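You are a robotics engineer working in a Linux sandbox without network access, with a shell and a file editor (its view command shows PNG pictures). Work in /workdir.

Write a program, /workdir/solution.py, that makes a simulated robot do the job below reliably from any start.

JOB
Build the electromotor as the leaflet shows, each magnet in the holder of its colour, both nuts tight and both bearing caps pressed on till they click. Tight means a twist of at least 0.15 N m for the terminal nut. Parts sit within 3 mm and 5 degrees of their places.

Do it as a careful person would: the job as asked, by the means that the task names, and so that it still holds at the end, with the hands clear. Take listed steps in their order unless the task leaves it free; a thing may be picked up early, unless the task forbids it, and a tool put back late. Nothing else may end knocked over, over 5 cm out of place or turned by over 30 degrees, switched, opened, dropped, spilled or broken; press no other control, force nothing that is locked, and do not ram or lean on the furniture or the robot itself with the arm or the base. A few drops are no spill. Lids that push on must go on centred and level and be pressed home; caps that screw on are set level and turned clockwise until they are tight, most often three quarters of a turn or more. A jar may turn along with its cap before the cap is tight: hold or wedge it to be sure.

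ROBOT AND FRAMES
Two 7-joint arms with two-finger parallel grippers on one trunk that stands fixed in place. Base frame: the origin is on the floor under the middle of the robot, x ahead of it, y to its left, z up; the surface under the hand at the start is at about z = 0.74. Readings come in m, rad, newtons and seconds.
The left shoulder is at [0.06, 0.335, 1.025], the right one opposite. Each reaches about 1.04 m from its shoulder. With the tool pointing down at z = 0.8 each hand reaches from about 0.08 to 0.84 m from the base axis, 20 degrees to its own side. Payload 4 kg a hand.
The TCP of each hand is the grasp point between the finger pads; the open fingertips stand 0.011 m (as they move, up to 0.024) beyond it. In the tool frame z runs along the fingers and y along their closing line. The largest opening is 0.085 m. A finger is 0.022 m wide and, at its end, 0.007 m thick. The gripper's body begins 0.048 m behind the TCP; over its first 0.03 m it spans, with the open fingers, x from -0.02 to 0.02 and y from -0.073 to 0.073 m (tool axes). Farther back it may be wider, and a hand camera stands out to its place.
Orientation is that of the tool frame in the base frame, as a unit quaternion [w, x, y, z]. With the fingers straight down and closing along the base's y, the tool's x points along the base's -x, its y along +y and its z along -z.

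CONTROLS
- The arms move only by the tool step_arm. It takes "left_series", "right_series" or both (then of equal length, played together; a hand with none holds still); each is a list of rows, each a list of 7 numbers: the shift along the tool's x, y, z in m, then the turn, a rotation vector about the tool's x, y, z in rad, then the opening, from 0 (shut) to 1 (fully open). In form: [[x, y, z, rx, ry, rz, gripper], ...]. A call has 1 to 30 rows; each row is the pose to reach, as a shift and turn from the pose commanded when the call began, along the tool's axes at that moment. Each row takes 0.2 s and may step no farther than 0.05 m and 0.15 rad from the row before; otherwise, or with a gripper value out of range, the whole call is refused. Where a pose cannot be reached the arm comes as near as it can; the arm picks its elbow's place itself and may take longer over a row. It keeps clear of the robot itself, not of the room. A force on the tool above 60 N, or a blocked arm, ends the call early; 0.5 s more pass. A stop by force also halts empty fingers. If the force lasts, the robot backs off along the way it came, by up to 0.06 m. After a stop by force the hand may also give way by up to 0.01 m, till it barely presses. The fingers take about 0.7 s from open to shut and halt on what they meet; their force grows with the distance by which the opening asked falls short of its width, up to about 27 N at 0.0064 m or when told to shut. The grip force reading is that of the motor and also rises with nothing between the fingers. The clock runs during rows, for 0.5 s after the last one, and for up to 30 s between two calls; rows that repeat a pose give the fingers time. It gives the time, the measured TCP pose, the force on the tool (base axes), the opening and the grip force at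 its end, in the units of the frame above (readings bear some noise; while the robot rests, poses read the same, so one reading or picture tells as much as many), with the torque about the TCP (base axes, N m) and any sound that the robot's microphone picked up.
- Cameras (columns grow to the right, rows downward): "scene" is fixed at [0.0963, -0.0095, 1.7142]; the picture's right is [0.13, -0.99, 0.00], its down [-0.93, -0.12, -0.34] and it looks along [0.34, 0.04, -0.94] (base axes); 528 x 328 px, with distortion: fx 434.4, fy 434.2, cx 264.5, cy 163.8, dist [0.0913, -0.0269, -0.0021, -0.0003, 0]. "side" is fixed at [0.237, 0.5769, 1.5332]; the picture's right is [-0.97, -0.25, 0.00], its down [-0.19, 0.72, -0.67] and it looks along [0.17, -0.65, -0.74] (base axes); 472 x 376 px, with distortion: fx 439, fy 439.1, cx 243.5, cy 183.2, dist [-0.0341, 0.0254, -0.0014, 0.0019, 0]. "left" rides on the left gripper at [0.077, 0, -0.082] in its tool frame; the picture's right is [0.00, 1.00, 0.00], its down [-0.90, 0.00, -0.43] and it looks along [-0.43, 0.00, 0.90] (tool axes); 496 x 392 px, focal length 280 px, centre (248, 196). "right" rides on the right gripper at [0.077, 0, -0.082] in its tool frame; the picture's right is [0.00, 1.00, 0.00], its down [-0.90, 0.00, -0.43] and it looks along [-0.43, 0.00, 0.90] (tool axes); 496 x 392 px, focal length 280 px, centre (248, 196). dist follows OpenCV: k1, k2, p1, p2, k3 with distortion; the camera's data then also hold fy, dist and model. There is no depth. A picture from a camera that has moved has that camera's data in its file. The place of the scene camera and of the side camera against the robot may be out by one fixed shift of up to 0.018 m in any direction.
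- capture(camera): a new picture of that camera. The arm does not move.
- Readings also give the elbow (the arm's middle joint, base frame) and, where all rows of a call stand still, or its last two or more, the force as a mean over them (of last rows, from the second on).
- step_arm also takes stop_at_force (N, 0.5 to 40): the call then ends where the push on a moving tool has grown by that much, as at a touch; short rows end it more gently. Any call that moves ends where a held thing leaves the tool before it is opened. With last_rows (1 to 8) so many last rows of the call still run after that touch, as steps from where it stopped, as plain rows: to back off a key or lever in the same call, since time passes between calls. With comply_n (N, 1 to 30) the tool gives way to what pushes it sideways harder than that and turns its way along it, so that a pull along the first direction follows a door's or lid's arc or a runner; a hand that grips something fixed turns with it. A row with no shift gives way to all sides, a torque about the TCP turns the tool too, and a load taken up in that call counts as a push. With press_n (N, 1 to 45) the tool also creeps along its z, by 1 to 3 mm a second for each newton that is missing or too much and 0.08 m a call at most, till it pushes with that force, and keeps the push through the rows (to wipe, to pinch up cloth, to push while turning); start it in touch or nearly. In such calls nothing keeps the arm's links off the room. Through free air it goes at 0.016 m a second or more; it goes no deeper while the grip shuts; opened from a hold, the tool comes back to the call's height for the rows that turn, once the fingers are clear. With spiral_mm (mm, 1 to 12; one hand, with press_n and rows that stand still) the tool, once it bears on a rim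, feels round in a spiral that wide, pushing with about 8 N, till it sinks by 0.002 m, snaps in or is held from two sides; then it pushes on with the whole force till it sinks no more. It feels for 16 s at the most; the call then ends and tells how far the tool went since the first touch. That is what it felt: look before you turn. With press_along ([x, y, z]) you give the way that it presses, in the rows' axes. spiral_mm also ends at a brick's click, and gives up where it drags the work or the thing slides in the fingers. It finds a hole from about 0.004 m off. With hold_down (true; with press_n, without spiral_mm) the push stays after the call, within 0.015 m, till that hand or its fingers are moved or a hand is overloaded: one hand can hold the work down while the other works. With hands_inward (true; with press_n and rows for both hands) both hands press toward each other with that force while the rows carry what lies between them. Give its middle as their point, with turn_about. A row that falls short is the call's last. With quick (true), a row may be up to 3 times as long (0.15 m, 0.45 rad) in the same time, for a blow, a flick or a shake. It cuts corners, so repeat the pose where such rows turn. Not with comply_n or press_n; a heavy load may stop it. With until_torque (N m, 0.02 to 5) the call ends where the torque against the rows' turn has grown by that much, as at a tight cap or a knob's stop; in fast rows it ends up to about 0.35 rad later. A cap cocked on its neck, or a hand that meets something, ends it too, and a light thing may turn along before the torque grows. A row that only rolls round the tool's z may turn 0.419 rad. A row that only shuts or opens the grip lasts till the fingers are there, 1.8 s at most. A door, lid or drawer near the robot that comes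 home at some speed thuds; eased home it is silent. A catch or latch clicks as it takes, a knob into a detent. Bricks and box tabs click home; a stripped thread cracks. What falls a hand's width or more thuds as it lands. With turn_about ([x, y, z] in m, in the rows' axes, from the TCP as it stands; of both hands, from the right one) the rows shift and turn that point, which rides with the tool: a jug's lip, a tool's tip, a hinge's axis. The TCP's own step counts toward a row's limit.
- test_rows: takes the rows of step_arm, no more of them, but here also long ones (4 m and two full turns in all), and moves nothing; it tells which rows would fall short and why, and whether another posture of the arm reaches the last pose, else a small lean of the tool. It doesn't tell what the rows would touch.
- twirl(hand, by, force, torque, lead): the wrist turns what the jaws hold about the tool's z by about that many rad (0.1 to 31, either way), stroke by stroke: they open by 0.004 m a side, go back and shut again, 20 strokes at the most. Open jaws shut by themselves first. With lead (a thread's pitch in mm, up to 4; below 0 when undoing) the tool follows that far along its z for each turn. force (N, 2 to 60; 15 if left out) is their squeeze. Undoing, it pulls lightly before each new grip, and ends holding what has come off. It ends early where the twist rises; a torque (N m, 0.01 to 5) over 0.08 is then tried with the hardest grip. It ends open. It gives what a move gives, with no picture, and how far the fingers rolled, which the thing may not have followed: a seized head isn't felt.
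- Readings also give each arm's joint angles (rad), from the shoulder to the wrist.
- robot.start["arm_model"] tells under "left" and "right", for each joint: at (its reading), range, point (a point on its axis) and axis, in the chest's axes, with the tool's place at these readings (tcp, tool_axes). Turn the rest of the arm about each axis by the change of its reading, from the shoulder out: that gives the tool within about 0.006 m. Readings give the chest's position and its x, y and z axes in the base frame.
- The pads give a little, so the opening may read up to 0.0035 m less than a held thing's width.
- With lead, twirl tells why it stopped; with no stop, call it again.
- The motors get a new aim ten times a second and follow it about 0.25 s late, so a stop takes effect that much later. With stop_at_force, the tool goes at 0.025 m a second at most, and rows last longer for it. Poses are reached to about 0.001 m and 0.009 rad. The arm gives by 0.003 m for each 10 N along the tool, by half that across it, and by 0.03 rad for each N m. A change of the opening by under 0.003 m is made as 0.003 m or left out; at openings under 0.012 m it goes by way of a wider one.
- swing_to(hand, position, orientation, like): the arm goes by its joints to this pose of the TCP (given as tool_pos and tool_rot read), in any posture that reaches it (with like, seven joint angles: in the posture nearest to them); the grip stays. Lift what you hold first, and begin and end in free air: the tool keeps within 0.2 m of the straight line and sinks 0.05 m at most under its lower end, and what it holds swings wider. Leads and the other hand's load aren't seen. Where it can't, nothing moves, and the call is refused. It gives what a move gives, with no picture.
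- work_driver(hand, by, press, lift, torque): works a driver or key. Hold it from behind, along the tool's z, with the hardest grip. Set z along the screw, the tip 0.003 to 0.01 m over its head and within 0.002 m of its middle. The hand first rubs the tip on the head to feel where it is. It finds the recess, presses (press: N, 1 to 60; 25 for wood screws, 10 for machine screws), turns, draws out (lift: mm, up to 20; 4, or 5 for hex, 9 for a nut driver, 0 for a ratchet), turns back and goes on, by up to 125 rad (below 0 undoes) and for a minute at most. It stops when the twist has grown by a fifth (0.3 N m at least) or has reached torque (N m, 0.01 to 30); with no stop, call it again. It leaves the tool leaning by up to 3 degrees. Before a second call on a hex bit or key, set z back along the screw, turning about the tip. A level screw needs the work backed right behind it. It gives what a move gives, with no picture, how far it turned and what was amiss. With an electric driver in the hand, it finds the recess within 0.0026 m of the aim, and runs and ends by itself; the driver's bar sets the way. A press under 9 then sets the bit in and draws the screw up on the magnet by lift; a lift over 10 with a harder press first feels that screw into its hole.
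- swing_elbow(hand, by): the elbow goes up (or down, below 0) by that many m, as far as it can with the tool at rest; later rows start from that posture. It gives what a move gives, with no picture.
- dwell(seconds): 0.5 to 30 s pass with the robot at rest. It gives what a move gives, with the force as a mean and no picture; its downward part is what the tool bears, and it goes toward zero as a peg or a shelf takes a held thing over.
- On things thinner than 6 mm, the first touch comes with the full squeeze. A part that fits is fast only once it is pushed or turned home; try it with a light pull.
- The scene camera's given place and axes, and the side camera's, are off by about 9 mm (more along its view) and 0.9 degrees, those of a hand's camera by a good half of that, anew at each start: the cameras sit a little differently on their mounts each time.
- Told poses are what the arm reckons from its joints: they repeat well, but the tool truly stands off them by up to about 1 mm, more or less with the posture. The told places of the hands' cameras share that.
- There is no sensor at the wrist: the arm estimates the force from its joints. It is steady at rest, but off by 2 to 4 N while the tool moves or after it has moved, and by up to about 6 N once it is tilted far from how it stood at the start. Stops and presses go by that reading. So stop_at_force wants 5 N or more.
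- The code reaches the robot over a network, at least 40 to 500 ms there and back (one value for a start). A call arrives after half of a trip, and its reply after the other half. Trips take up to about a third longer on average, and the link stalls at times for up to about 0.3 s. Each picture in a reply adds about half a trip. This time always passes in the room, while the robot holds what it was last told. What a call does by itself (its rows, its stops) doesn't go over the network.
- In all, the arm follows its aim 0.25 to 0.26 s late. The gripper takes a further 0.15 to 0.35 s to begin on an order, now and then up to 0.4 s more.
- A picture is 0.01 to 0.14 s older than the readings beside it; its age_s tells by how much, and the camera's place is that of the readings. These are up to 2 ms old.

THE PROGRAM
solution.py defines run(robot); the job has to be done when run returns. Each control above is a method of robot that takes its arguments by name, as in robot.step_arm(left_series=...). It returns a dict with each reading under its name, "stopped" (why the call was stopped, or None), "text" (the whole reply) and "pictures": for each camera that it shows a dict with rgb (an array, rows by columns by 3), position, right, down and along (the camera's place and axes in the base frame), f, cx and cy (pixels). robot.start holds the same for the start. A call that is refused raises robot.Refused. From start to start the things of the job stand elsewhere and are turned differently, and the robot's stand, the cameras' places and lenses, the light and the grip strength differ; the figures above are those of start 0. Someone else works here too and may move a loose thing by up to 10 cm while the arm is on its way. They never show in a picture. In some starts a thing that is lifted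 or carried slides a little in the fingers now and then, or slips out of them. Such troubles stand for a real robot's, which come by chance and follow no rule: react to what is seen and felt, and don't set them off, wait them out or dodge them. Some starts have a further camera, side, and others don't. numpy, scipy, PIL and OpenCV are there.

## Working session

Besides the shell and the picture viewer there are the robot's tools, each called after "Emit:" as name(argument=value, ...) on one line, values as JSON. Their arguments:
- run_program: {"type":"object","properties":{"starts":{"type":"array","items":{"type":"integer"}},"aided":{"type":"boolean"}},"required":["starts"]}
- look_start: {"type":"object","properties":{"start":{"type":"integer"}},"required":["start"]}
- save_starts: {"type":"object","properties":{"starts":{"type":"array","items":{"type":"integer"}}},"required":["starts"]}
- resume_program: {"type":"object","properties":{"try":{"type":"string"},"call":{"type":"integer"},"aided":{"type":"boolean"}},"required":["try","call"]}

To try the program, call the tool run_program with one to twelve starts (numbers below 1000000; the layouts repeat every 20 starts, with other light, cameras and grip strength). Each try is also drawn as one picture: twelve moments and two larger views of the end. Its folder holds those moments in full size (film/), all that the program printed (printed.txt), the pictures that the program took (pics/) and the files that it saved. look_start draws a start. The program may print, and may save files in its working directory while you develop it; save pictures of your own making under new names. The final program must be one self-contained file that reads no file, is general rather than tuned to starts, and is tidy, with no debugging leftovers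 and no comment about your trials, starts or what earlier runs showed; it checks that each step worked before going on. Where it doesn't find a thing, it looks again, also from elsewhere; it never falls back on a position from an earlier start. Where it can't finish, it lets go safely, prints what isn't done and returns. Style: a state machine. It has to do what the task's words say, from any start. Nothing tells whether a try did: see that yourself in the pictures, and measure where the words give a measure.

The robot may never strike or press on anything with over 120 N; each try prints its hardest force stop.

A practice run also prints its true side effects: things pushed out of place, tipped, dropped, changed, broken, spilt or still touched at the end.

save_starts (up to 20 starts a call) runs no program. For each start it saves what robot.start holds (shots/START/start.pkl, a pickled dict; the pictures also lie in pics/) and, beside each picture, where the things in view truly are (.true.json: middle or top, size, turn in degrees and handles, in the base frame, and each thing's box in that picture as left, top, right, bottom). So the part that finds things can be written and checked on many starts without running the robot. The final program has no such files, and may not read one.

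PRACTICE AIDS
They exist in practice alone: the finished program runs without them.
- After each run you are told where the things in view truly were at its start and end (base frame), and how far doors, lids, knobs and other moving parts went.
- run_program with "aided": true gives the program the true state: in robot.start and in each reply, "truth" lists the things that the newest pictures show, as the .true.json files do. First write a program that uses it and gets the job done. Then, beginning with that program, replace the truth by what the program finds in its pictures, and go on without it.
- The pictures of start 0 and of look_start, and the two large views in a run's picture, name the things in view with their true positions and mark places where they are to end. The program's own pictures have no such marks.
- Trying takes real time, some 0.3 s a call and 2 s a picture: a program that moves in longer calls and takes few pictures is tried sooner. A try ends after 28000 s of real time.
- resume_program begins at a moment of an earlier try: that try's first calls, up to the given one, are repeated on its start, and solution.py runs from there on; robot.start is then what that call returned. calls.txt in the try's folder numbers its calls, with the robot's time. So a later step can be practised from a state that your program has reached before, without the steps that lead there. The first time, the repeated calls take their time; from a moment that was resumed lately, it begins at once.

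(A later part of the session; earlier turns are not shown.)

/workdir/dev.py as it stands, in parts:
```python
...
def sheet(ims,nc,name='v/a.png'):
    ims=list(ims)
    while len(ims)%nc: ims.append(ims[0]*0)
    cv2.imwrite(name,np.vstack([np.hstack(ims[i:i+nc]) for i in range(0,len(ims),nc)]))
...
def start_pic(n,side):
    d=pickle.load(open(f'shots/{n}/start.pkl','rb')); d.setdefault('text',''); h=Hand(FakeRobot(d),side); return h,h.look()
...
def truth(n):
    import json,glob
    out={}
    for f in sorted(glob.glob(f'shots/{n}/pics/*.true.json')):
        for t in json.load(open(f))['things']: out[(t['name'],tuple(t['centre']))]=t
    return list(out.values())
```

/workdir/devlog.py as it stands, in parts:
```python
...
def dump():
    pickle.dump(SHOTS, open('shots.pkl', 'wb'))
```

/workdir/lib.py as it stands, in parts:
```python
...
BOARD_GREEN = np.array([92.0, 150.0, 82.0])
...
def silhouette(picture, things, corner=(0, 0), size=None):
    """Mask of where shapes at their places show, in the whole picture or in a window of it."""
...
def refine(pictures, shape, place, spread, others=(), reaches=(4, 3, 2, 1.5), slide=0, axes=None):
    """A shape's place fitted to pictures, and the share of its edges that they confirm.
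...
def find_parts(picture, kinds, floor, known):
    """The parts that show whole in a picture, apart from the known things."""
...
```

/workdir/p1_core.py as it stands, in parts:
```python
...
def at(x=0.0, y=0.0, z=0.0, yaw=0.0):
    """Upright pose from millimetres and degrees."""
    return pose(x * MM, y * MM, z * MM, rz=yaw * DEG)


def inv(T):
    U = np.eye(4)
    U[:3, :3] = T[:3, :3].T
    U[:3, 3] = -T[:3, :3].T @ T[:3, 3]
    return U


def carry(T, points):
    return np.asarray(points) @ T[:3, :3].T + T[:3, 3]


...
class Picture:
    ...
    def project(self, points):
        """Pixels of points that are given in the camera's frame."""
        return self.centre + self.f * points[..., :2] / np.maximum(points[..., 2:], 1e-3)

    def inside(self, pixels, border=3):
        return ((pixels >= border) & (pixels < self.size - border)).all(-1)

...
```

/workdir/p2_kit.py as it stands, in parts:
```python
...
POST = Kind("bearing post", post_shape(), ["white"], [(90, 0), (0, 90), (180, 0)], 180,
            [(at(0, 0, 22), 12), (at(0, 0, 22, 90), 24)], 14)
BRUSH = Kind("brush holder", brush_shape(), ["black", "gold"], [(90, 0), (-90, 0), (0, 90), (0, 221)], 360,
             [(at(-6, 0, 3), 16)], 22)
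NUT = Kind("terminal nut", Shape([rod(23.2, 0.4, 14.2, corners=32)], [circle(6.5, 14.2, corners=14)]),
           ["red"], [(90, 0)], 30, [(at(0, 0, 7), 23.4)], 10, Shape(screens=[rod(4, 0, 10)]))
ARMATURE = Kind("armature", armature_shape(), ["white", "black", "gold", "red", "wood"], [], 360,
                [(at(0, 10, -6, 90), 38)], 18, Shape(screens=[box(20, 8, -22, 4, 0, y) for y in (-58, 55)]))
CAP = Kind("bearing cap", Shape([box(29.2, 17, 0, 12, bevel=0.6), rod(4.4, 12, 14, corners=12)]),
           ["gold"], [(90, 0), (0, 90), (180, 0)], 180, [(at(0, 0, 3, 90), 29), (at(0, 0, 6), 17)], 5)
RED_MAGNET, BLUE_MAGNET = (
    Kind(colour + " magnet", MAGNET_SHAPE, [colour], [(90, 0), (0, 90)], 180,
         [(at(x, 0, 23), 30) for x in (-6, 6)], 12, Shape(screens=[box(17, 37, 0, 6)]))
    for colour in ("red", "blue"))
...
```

```bash
cd /workdir && cat p4_see.py && cat t3.py && cat dev.py && cat devlog.py && cat e_common.py
```

```text
# ---------------------------------------------------------------- finding things

BOARD_GREEN = np.array([92.0, 150.0, 82.0])


def tints_of(picture):
    """Masks of the picture's colours, balanced on the green of the board."""
    r, g, b = np.moveaxis(picture.smooth + 8, 2, 0)
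    board = picture.smooth[(g > 1.2 * r) & (g > 1.2 * b)]
    gains = BOARD_GREEN / np.median(board, 0) if len(board) > 2000 else 1.0
    r, g, b = np.moveaxis(picture.smooth * gains + 8, 2, 0)
    u, v = np.log(r / g), np.log(g / b)
    tints = {"green": (v - u > 0.52) & (u < -0.17) & (v > 0.15),
             "blue": (u + v < -0.25) & (v < 0.05),
             "red": (u > 0.48) & (v < 0.5 * u)}
    rest = ~(tints["green"] | tints["blue"] | tints["red"])
    tints["gold"] = rest & (v > 0.42) & (u + v > 0.5)
    tints["black"] = rest & ~tints["gold"] & (np.where(u + v < 0.25, 135, 75) > g)
    tints["white"] = rest & (u + v < 0.22) & (g > 95)
    tints["wood"] = rest & ~(tints["gold"] | tints["black"] | tints["white"])
    return tints


def blobs(mask, least=25):
    """The connected patches of a mask with their holes filled, each as an array of pixels."""
    mask = cv2.morphologyEx(mask.astype(np.uint8), cv2.MORPH_CLOSE, np.ones((3, 3), np.uint8))
    count, labels, stats, _ = cv2.connectedComponentsWithStats(mask)
    return [np.argwhere(binary_fill_holes(labels[y:y + h, x:x + w] == k))[:, ::-1] + (x, y)
            for k, (x, y, w, h, area) in enumerate(stats) if k and area >= least]


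def on_level(picture, pixels, z):
    """Where the rays through these pixels meet the height z."""
    flat = (np.asarray(pixels) - picture.centre) / picture.f
    rays = np.concatenate([flat, np.ones_like(flat[..., :1])], -1) @ picture.camera[:3, :3].T
    return picture.camera[:3, 3] + rays * (z - picture.camera[2, 3]) / np.minimum(rays[..., 2:], -1e-3)


def silhouette(picture, things, corner=(0, 0), size=None):
    """Mask of where shapes at their places show, in the whole picture or in a window of it."""
    mask = np.zeros((picture.size if size is None else size)[::-1], np.uint8)
    for shape, place in things:
        seen = inv(picture.camera) @ place
        for corners in shape.corners:
            points = carry(seen, corners)
            if points[:, 2].max() > 0.01:
                pixels = np.clip(picture.project(points) - corner, -2000, 2000)
                cv2.fillConvexPoly(mask, cv2.convexHull(np.rint(16 * pixels).astype(np.int32)), 1, shift=4)
    return mask > 0


def sight_of(picture, shape, place, others=()):
    """Arguments of a Sight for a shape at a place in the base frame."""
    back = inv(picture.camera)
    return picture, shape, back @ place, [(s, back @ T) for s, T in [*picture.fingers, *others]]


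def refine(pictures, shape, place, spread, others=(), reaches=(4, 3, 2, 1.5), slide=0, axes=None):
    """A shape's place fitted to pictures, and the share of its edges that they confirm.

    `spread` is how far the place may be off: x, y, z in mm, then three turns in degrees. They
    count from the shape's middle, along the axes of the pose `axes` (of the base frame if None).
    """
    pivot = np.eye(4) if axes is None else axes.copy()
    pivot[:3, 3] = carry(place, shape.middle)
    rest = inv(pivot) @ place

    def scene(v):
        return [sight_of(picture, shape, pivot @ pose(*v) @ rest, others) for picture in pictures]

    v = fit(scene, np.multiply(spread, [MM] * 3 + [DEG] * 3), reaches, slide)
    return pivot @ pose(*v) @ rest, float(np.mean([Sight(*term).support() for term in scene(v)]))


def find_base(picture, board_z):
    """The motor base, known by its red and blue holders; None if it doesn't show."""
    rim = board_z + 38 * MM
    tints = tints_of(picture)
    reds, blues = ([on_level(picture, blob.mean(0), rim) for blob in blobs(tints[colour])]
                   for colour in ("red", "blue"))
    best, best_support = None, 0.5
    for red in reds:
        for blue in blues:
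            across = blue - red
            if abs(np.linalg.norm(across) / MM - 2 * HOLDER_X) > 14:
                continue
            for turn in (0, -8, 8):
                guess = pose(*(red + blue) / 2, rz=math.atan2(across[1], across[0]) + turn * DEG)
                guess = guess @ at(0, -HOLDER_Y, -38)
                guess, _ = refine([picture], BASE, guess, (10, 10, 10, 0, 0, 5), reaches=(8, 6, 4), slide=10)
                place, support = refine([picture], BASE, guess, (5, 5, 5, 0, 0, 3))
                if support > best_support:
                    best, best_support = place, support
    return best


class Part:
    """A part as it was seen; `rest` tells which way up it lies (0 for upright)."""

    def __init__(self, kind, place, rest=0, score=1.0):
        self.kind, self.place, self.rest, self.score = kind, place, rest, score
        self.middle = carry(place, kind.shape.middle)
        self.solid = kind.shape, place


def match_blob(picture, blob, kind, floor, others):
    """The part of a kind, lying at the height `floor`, that best explains a blob; or None."""
    shape, centre = kind.shape, blob.mean(0)
    corner = blob.min(0) - 12
    size = blob.max(0) + 12 - corner
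    target = np.zeros(size[::-1], bool)
    target[tuple((blob - corner).T[::-1])] = True
    reach = picture.f * shape.radius / np.linalg.norm(on_level(picture, centre, floor) - picture.camera[:3, 3])
    if not 0.5 < np.linalg.norm(blob - centre, axis=1).max() / reach < 2.2:
        return None

    def overlap(place):
        mask = silhouette(picture, [(shape, place)], corner, size)
        return (mask & target).sum() / (mask | target).sum(), mask

    guesses = []
    for rest, lying in enumerate(kind.rests):
        height = floor + carry(lying, shape.middle)[2]
        spot = on_level(picture, centre, height)
        for yaw in range(0, 360 if rest else kind.twin, 15):
            place = pose(*spot[:2], floor, rz=yaw * DEG) @ lying
            mask = overlap(place)[1]
            if mask.any():
                place = pose(*spot - on_level(picture, np.argwhere(mask).mean(0)[::-1] + corner, height)) @ place
                guesses.append((overlap(place)[0], rest, place))
    best = None
    for share, rest, place in sorted(guesses, key=lambda guess: -guess[0])[:6]:
        if share > 0.45:
            place, support = refine([picture], shape, place, (2, 2, 0, 0, 0, 8), others, (3, 2, 1.5))
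            score = support * overlap(place)[0]
            if score > (best.score if best else 0.3):
                best = Part(kind, place, rest, score)
    return best


def find_parts(picture, kinds, floor, known):
    """The parts that show whole in a picture, apart from the known things."""
    tints = tints_of(picture)
    free = ~silhouette(picture, [*picture.fingers, *known])
    found = []
    for kind in kinds:
        for blob in blobs(free & np.any([tints[tint] for tint in kind.tints], 0), 40):
            if picture.inside(blob, 1).all():
                found.append(match_blob(picture, blob, kind, floor, known))
    parts = []
    for part in sorted(filter(None, found), key=lambda part: -part.score):
        if all(np.linalg.norm(part.middle - other.middle) > 10 * MM for other in parts):
            parts.append(part)
    return parts
from dev import *
import time
M=pickle.load(open('mounts.pkl','rb'))
NAME={'bearing post':POST,'brush holder':BRUSH,'terminal nut':NUT,'wound armature':ARMATURE,'bearing cap':CAP,'red magnet block':RED_MAGNET,'blue magnet block':BLUE_MAGNET}
ims=[]; sc={}
COL=dict(green=(0,110,0),blue=(255,0,0),red=(0,0,255),gold=(0,200,255),black=(40,40,40),white=(255,255,255),wood=(120,160,190))
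for n in range(20):
    for side in ('left','right'):
        h,p=start_pic(n,side); p.camera=p.hand@M[n,side]; T=truth(n)
        B=at(*np.array([t for t in T if t['name']=='motor base'][0]['centre'][:2])*1e3,765)
        fb=find_base(p,.765)
        t0=time.time(); F=find_parts(p,KINDS,.765,[(BASE,B),(CORNER_BLOCKS,B)]); dt=time.time()-t0
        msg=[]; used=set()
        for t in T:
            if t['name'] in NAME:
                k=NAME[t['name']]; pl=at(*np.array(t['centre'][:2])*1e3,787 if k is ARMATURE else 765)
                vis=p.inside(p.project(carry(inv(p.camera)@pl,k.shape.cloud)),4).all()
                m=[f for f in F if np.linalg.norm(f.middle[:2]-t['centre'][:2])<.012 and f.kind is k]
                if m:
                    used.add(id(m[0])); f=m[0]; sc.setdefault(k.name,[]).append(f.score); dy=wrap(yaw_of(f.place)/DEG,k.twin)
                    if f.rest or (abs(dy)>8 and k is not NUT): msg.append(f'POSE {k.name} rest {f.rest} yaw {dy:.0f} s {f.score:.2f}')
                elif vis: msg.append('MISS '+k.name)
        msg+=[f'EXTRA {f.kind.name} {f.rest} {(f.middle-B[:3,3])*1e3} {f.score:.2f}' for f in F if id(f) not in used]
        print(n,side,'base' if fb is not None else '-',len(F),f'{dt:.1f}s',msg)
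        if msg and len(ims)<12:
            im=np.zeros_like(p.rgb)
            for k,m in tints_of(p).items(): im[m]=COL[k]
            cv2.putText(im,f'{n} {side}',(5,380),0,.6,(255,0,255),2); ims.append(im[:])
for k,v in sc.items(): print(k,np.percentile(v,[0,10,50,100]))
if ims: sheet(ims,4)
import pickle,sys
from lib import *
np.set_printoptions(precision=2,suppress=True,linewidth=160)
def q2R(q): return Rotation.from_quat([q[1],q[2],q[3],q[0]]).as_matrix()
def overlay(items,sc=5,pad=15,size=None,gamma=0.75):
    """items: list of Sight (same picture)"""
    pic=items[0].picture; P=np.vstack([s.pixels for s in items]+[np.zeros((0,2))])
    if len(P)==0: P=np.array([[248,196.]])
    lo=np.maximum(P.min(0)-pad,0).astype(int); hi=np.minimum(P.max(0)+pad,pic.size).astype(int)
    if size: sc=min(size[0]/(hi-lo)[0],size[1]/(hi-lo)[1])
    im=(255*(pic.rgb[lo[1]:hi[1],lo[0]:hi[0],::-1]/255.)**gamma).astype(np.uint8)
    im=cv2.resize(im,None,fx=sc,fy=sc,interpolation=cv2.INTER_CUBIC)
    for s in items:
        s.match(2)
        for p,n,o,w in zip(s.pixels,s.normals,s.offsets,s.weights):
            q=(p-lo+0.5)*sc-0.5
            cv2.circle(im,tuple(np.rint(q*16).astype(int)),22,(255,255,0) if w>0.25 and abs(o)<1 else (255,0,255),-1,cv2.LINE_AA,4)
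    if size:
        out=np.zeros((size[1],size[0],3),np.uint8); im=im[:size[1],:size[0]]; out[:im.shape[0],:im.shape[1]]=im; im=out
    return im
def sheet(ims,nc,name='v/a.png'):
    ims=list(ims)
    while len(ims)%nc: ims.append(ims[0]*0)
    cv2.imwrite(name,np.vstack([np.hstack(ims[i:i+nc]) for i in range(0,len(ims),nc)]))
from scipy.optimize import least_squares
def geomfit(build,G,keys,terms,nx,reaches=(3,2,1.5,1.5),xprior=0.05):
    """terms(x)-> list of (pic, seen, others); x extra params (mm / mrad)"""
    G=dict(G); X=np.zeros(nx)
    mk=lambda g: build(type('G',(),g))
    for reach in reaches:
        sh=mk(G); ss=[Sight(p,sh,S,o).match(reach) for p,S,o in terms(X*1e-3)]; C={}
        def res(x):
            k=tuple(x[:len(keys)])
            if k not in C: C[k]=mk({**G,**{n:G[n]+x[j] for j,n in enumerate(keys)}})
            out=[]
            for s,(p,S,o) in zip(ss,terms((X+x[len(keys):])*1e-3)):
                e=C[k].edges[sh.edge[s.index]]
                a=p.project(carry(S,e[:,0])); b=p.project(carry(S,e[:,1])); q=s.pixels+s.normals*s.offsets[:,None]
                d=(b-a)/np.linalg.norm(b-a,axis=1,keepdims=True); out.append(((q-a)[:,0]*d[:,1]-(q-a)[:,1]*d[:,0])*np.sqrt(s.weights))
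            return np.r_[np.concatenate(out),x[:len(keys)]*0.3,(X+x[len(keys):])*xprior]
        r=least_squares(res,np.zeros(len(keys)+nx),loss='cauchy',f_scale=0.4,max_nfev=8)
        G.update({k:round(G[k]+float(r.x[j]),2) for j,k in enumerate(keys)}); X=X+r.x[len(keys):]
    print('median',np.median(abs(r.fun)).round(3),G)
    return G,X*1e-3,mk(G)
class FakeRobot:
    def __init__(s,d): s.start=d
    def capture(s,camera): return s.start
    def dwell(s,seconds): return s.start
def start_pic(n,side):
    d=pickle.load(open(f'shots/{n}/start.pkl','rb')); d.setdefault('text',''); h=Hand(FakeRobot(d),side); return h,h.look()
U=np.array([1e3,1e3,1e3,57.3,57.3,57.3])

def shots(run):
    out=[]
    for e in pickle.load(open(run+'/shots.pkl','rb')):
        d=dict(e['reply'],pictures={e['side']:e['data']}); h=Hand(FakeRobot(d),e['side']); h.mount=e['mount']; p=h.look(); p.n=e['n']; p.reply=e['reply']; p.side=e['side']; out.append(p)
    return out

def truth(n):
    import json,glob
    out={}
    for f in sorted(glob.glob(f'shots/{n}/pics/*.true.json')):
        for t in json.load(open(f))['things']: out[(t['name'],tuple(t['centre']))]=t
    return list(out.values())


# ======== dev only
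import pickle, sys, time, traceback
np.set_printoptions(precision=2, suppress=True, linewidth=200)
U = np.array([1e3, 1e3, 1e3, 57.3, 57.3, 57.3])
SHOTS = []
class Spy:
    def __init__(s, robot):
        s._r = robot; s.start = robot.start; s.Refused = robot.Refused; s.n = 0; s.truth = {}; s.last = robot.start
    def __getattr__(s, name):
        f = getattr(s._r, name)
        def call(**kw):
            r = f(**kw); s.n += 1; s.last = r
            extra = [l for l in r['text'].split('\n') if not l.startswith(('t:', 'left_', 'right_', 'chest', 'left joints', 'right joints'))]
            if name != 'capture' and (extra or r['stopped']):
                print(f'   [{s.n} {name} t={r["t"]}]', ' | '.join(extra)[:400])
            return r
        return call
_look = Hand.look
def look(self):
    before = self.pose; p = _look(self); r = self.reply
    SHOTS.append(dict(n=self.robot.n, side=self.side, data=self.robot.last['pictures'][self.side], reply={k: v for k, v in r.items() if k != 'pictures'}, mount=self.mount))
    return p
Hand.look = look
def dump():
    pickle.dump(SHOTS, open('shots.pkl', 'wb'))
def calibrate(hand, base):
    pics=[]
    for yaw,h,dx,dy in ((90,190,0,0),(90,105,0,0),(180,105,0,0),(180,190,0,0)):
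        yaw*=hand.sign
        g=base@at(0,0,h,yaw)@at(77-(h+82-25)*0.36)
        hand.travel(g); p=hand.look(); pics.append(p)
        print('view',unpack(inv(g)@hand.pose)*U,'wrist',hand.wrist/DEG,hand.wrist_at(g)/DEG, 'camoff',(p.told@inv(CAMERA)-p.hand)[:3,3]*1e3)
    m0,s=mount_from_fingers(pics[0])
    for p in pics: p.camera=p.hand@m0
    base=find_base(pics[1],base[2,3])
    def scene(v):
        m=m0@pose(*v[:6]); out=[]
        for p in pics:
            p.camera=p.hand@m; out.append(sight_of(p,BASE,base@pose(*v[6:12])))
        return out+[(pics[0],f,inv(m)@pose(0,0,0,*v[12:])) for f,_ in pics[0].fingers]
    v=fit(scene,[.003]*3+[.01]*3+[.003]*3+[.003,.003,.02]+[.003]*3,(5,4,3,2,1.5))
    hand.mount=m0@pose(*v[:6]); base=base@pose(*v[6:12])
    print('mount',unpack(inv(CAMERA)@hand.mount)*U,v[12:]*57.3,'base',unpack(base)*U,[round(Sight(*t).support(),2) for t in scene(v)])
    for p in pics: print('  ',unpack(refine([p],BASE,base,(2,2,2,0,0,1))[0])*U)
    return base
def settle(hand,g):
    for k in range(3):
        if hand.near(g,0.2,0.15): break
        hand.move(g); print('    settle',unpack(inv(g)@hand.pose)*U)
def pick(hand,shape,place,hold,width,top):
    g=place@hold; up=top+15+24-hold[2,3]/MM
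    hand.asked=min(width+20,85)
    hand.travel(at(0,0,(0.765+0.13-g[2,3])/MM)@g); hand.travel(at(0,0,up)@g)
    p1=hand.look(); place,s=refine([p1],shape,place,(3,3,0,0,0,5),slide=5); print(' hover',unpack(place)*U,s)
    g=place@hold; hand.move(g,stop_at_force=8); print(' down',unpack(inv(g)@hand.pose)*U,hand.force)
    p2=hand.look(); place,s=refine([p1,p2],shape,place,(1,1,1,0,0,2)); print(' both',unpack(place)*U,s)
    hand.grip(0); p3=hand.look(); place,s=refine([p3],shape,place,(1,1,0,0,0,2)); print(' shut',unpack(place)*U,s,hand.opening,hand.force,hand.reply[hand.side+'_grip_force'])
    held=inv(hand.pose)@place; print(' held',unpack(held)*U)
    hand.shift(z=20,stop_at_force=15); print(' lift',hand.force,hand.opening)
    hand.shift(z=65); p=hand.look(); pl,s=refine([p],shape,p.hand@held,(2,.5,2,1,3,1)); print(' lifted',unpack(inv(held)@inv(p.hand)@pl)*U,s)
    return held
def align(hand,shape,held,base,seat,gap,others=()):
    g=base@seat@inv(held)
    hand.travel(at(0,0,(hand.pose[2,3]-g[2,3])/MM)@g); hand.travel(at(0,0,gap)@g)
    for k in range(3):
        p=hand.look(); pl,s=refine([p],shape,p.hand@held,(2,.5,0,1,1,1)); print(' inhand',unpack(inv(held)@inv(p.hand)@pl)*U,s)
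        held=inv(p.hand)@pl
        base,s=refine([p],BASE,base,(2,2,2,0,0,1),[(shape,pl),*others]); err=unpack(inv(base@seat)@pl)*U; print(' base',unpack(base)*U,s,'err',err)
        g=at(0,0,gap)@base@seat@inv(held)
        if hand.near(g,0.25,0.3): break
        hand.move(g)
    return held,base
def report(tag,hand,held,base,seat):
    print(' '+tag,unpack(inv(base@seat)@hand.pose@held)*U,'F',hand.force,'M',hand.reply[hand.side+'_moment'],'open',hand.opening,'call',hand.robot.n)
def insert(hand,shape,held,base,seat,gap,width,force=8):
    hand.shift(z=-gap-3,stop_at_force=force,pace=3); report('in',hand,held,base,seat)
def release(hand,shape,base,seat,width):
    hand.grip(width+7); hand.shift(z=45); p=hand.look(); b,s0=refine([p],BASE,base,(2,2,2,0,0,1),[(shape,base@seat)])
    pl,s=refine([p],shape,b@seat,(1,1,1,2,2,2),[(BASE,b)]); print(' placed',unpack(inv(b@seat)@pl)*U,s,s0,'call',hand.robot.n); hand.shift(z=45)
def park(hand,base):
    hand.asked=85; hand.travel(base@at(-20,hand.sign*260,220,180))

def run(robot):
    try: main(Spy(robot))
    except Exception: traceback.print_exc(file=sys.stdout)
    dump()
```

View /workdir/start0/pics/000_scene.png

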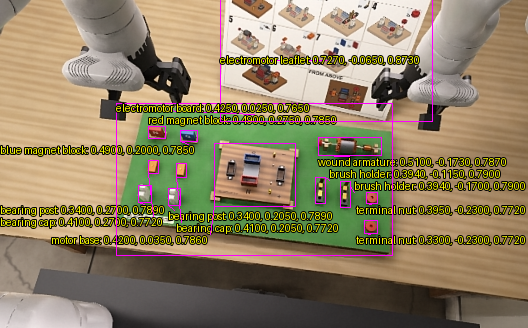

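```bash
cd /workdir && ls runs && ls runs/013* && cat e7.py e8.py && cat shots/0/pics/000_scene.true.json | head -c 3000
```

```text
002_start0
003_start0
004_start0
005_start0
006_start0
007_start0
008_start0
009_start0
010_start0
011_start0
012_start0
013_start0
014_start0
calls.txt
film
film.png
pics
printed.txt
shots.pkl
solution.py
def main(robot):
    L,R=Hand(robot,'left'),Hand(robot,'right')
    L.asked=85; L.shift(z=40); BL=calibrate(L,at(420,35.5,765))
    print('L',repr(unpack(L.mount).round(5).tolist()),'B',repr(unpack(BL).round(5).tolist()))
    others=[(POST,BL@at(0,y,16)) for y in SOCKETS_Y]+[(BRUSH,BL@at(-30.45,BRUSH_Y,16)),(BRUSH,BL@at(30.45,BRUSH_Y,16,180)),(ARMATURE,BL@at(0,0,54))]
    seat=at(0,55,56)
    held=pick(L,CAP,BL@at(-10,235),at(0,0,27,90),29,14)
    held,BL=align(L,CAP,held,BL,seat,13,others)
    L.shift(z=-18,stop_at_force=6,pace=3); report('in',L,held,BL,seat); L.look()
    for f in (6,10,15,20,26):
        L.play([np.eye(4)]*8,press_n=f); report(f'pressed {f}',L,held,BL,seat)
    L.look()
    release(L,CAP,BL,seat,29)
    for xy,seat in (((70,240),at(-26,10,30)),((70,165),at(26,10,30))):
        s=-1 if seat[0,3]<0 else 1
        held=pick(L,MAGNET,BL@at(*xy),at(7*s,0,46,180),30,40)
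        held,BL=align(L,MAGNET,held,BL,seat,17,others)
        L.shift(z=-22,stop_at_force=6,pace=3); report('in',L,held,BL,seat); L.look()
        for f in (6,10):
            L.play([np.eye(4)]*8,press_n=f); report(f'pressed {f}',L,held,BL,seat)
        release(L,MAGNET,BL,seat,30)
def main(robot):
    L,R=Hand(robot,'left'),Hand(robot,'right')
    R.mount=pose(-0.0837, 0.00077, 0.0722, 1.95971, 1.97393, 0.44576)
    R.travel(at(420,-250,1080,180)); R.travel(at(420,-250,1080,90))
    g=at(420,-110,1000,90)@pose(ry=-64.5*DEG); print(unpack(g@CAMERA)*U)
    L.travel(at(420,130,1050,90)); R.travel(g)
    for yaw,ops in ((90,(85,45,20,0)),(180,(30,))):
        L.travel(at(420,100,1050,yaw))
        for o in ops:
            L.grip(o); R.look(); SHOTS[-1]['other']=L.pose; SHOTS[-1]['op']=L.opening
    L.travel(at(420,200,980,180)); R.look(); SHOTS[-1]['other']=L.pose; SHOTS[-1]['op']=L.opening
{"time_s": 0.0, "things": [{"name": "bearing post", "centre": [0.34, 0.27, 0.789], "size": [0.012, 0.024, 0.048], "yaw": -90.0, "tilt": 0, "foot_top_z": [0.765, 0.813], "box": [138, 185, 151, 202]}, {"name": "bearing post", "centre": [0.34, 0.205, 0.789], "size": [0.012, 0.024, 0.048], "yaw": -90.0, "tilt": 0, "foot_top_z": [0.765, 0.813], "box": [168, 188, 180, 205]}, {"name": "wound armature", "centre": [0.51, -0.173, 0.787], "size": [0.038, 0.037, 0.144], "yaw": 0.0, "tilt": 90, "foot_top_z": [0.765, 0.809], "box": [318, 137, 381, 155]}, {"name": "red magnet block", "centre": [0.49, 0.275, 0.785], "size": [0.03, 0.01, 0.04], "yaw": -90.0, "tilt": 0, "foot_top_z": [0.765, 0.805], "box": [148, 126, 165, 138]}, {"name": "blue magnet block", "centre": [0.49, 0.2, 0.785], "size": [0.03, 0.01, 0.04], "yaw": -90.0, "tilt": 0, "foot_top_z": [0.765, 0.805], "box": [180, 130, 197, 141]}, {"name":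 "brush holder", "centre": [0.394, -0.115, 0.79], "size": [0.016, 0.045, 0.05], "yaw": -90.0, "tilt": 0, "foot_top_z": [0.765, 0.815], "box": [315, 177, 325, 203]}, {"name": "brush holder", "centre": [0.394, -0.17, 0.79], "size": [0.016, 0.045, 0.05], "yaw": -90.0, "tilt": 0, "foot_top_z": [0.765, 0.815], "box": [340, 181, 350, 207]}, {"name": "bearing cap", "centre": [0.41, 0.27, 0.772], "size": [0.017, 0.029, 0.014], "yaw": -90.0, "tilt": 0, "foot_top_z": [0.765, 0.779], "box": [148, 160, 158, 173]}, {"name": "bearing cap", "centre": [0.41, 0.205, 0.772], "size": [0.017, 0.029, 0.014], "yaw": -90.0, "tilt": 0, "foot_top_z": [0.765, 0.779], "box": [176, 163, 186, 177]}, {"name": "terminal nut", "centre": [0.33, -0.23, 0.772], "size": [0.024, 0.024, 0.014], "yaw": -90.0, "tilt": 0, "foot_top_z": [0.765, 0.779], "box": [364, 220, 377, 233]}, {"name": "terminal nut", "centre": [0.395, -0.23, 0.772], "size": [0.024, 0.024, 0.014], "yaw": -90.0, "tilt": 0, "foot_top_z": [0.765, 0.779], "box": [366, 192, 377, 203]}, {"name": "electromotor leaflet", "centre": [0.727, -0.065, 0.873], "size": [0.42, 0.193, 0.265], "yaw": -97.0, "tilt": 0, "foot_top_z": [0.74, 1.005], "box": [220, -5, 432, 121]}, {"name": "motor base", "centre": [0.42, 0.035, 0.786], "size": [0.17, 0.13, 0.042], "yaw": -90.0, "tilt": 0, "foot_top_z": [0.765, 0.807], "box": [214, 143, 295, 206]}, {"name": "electromotor board", "centre": [0.425, 0.025, 0.765], "size": [0.6, 0.29, 0.051], "yaw": -90.0, "tilt": 0, "foot_top_z": [0.74, 0.791], "box": [116, 103, 392, 255]}]}
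```

```bash
cd /workdir && cat > t4.py <<'EOF'
from dev import *
M=pickle.load(open('mounts.pkl','rb'))
NAME={'bearing post':POST,'brush holder':BRUSH,'terminal nut':NUT,'wound armature':ARMATURE,'bearing cap':CAP,'red magnet block':RED_MAGNET,'blue magnet block':BLUE_MAGNET}
rows=[]; 
def uv(p):
    r, g, b = np.moveaxis(p.smooth + 8, 2, 0)
    board = p.smooth[(g > 1.2 * r) & (g > 1.2 * b)]
    gains = BOARD_GREEN / np.median(board, 0)
    r, g, b = np.moveaxis(p.smooth * gains + 8, 2, 0)
    return np.log(r/g),np.log(g/b),g
D={}
crops={}
for n in range(20):
    for side in ('left','right'):
        h,p=start_pic(n,side); p.camera=p.hand@M[n,side]; T=truth(n)
        F=find_parts(p,[NUT,CAP,RED_MAGNET,POST,BLUE_MAGNET],.765,[])
        u,v,g=uv(p)
        for t in T:
            if t['name'] in NAME:
                k=NAME[t['name']]; pl=at(*np.array(t['centre'][:2])*1e3,787 if k is ARMATURE else 765)
                if not p.inside(p.project(carry(inv(p.camera)@pl,k.shape.cloud)),14).all(): continue
                pl,s=refine([p],k.shape,pl,(6,6,0,0,0,2),slide=8)
                m=silhouette(p,[(k.shape,pl)])&~silhouette(p,p.fingers)
                m=cv2.erode(m.astype(np.uint8),np.ones((3,3),np.uint8))>0
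                if m.sum()<30: continue
                D.setdefault(k.name,[]).append((n,np.c_[u[m],v[m],g[m]]))
                c=np.argwhere(m).mean(0).astype(int)
                im=cv2.getRectSubPix(p.rgb,(36,36),(float(c[1]),float(c[0])))[...,::-1]
                crops.setdefault(k.name,{})[n]=cv2.resize(im,(72,72),interpolation=cv2.INTER_CUBIC)
im=np.full((700,1000,3),255,np.uint8)
COL={'bearing post':(150,150,150),'brush holder':(0,0,0),'terminal nut':(255,0,255),'bearing cap':(0,160,255),'red magnet':(0,0,200),'blue magnet':(255,0,0)}
for k,c in COL.items():
    for n,a in D[k]:
        for x,y,_ in a[::3]:
            X,Y=int(350+x*400),int(450-y*400)
            if 0<=X<1000 and 0<=Y<700: im[Y,X]=c
for t in np.arange(-0.75,1.6,0.25):
    cv2.line(im,(int(350+t*400),0),(int(350+t*400),700),(220,220,220)); cv2.putText(im,f'{t}',(int(350+t*400),690),0,.4,(0,0,0))
    cv2.line(im,(0,int(450-t*400)),(1000,int(450-t*400)),(220,220,220)); cv2.putText(im,f'{t}',(0,int(450-t*400)),0,.4,(0,0,0))
cv2.imwrite('v/b.png',im)
z=np.zeros((72,72,3),np.uint8)
sheet([crops[k].get(n,z) for k in COL for n in range(20)],20)
pickle.dump(D,open('colours.pkl','wb'))
EOF
python3 t4.py
```

```text
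(no output)
```

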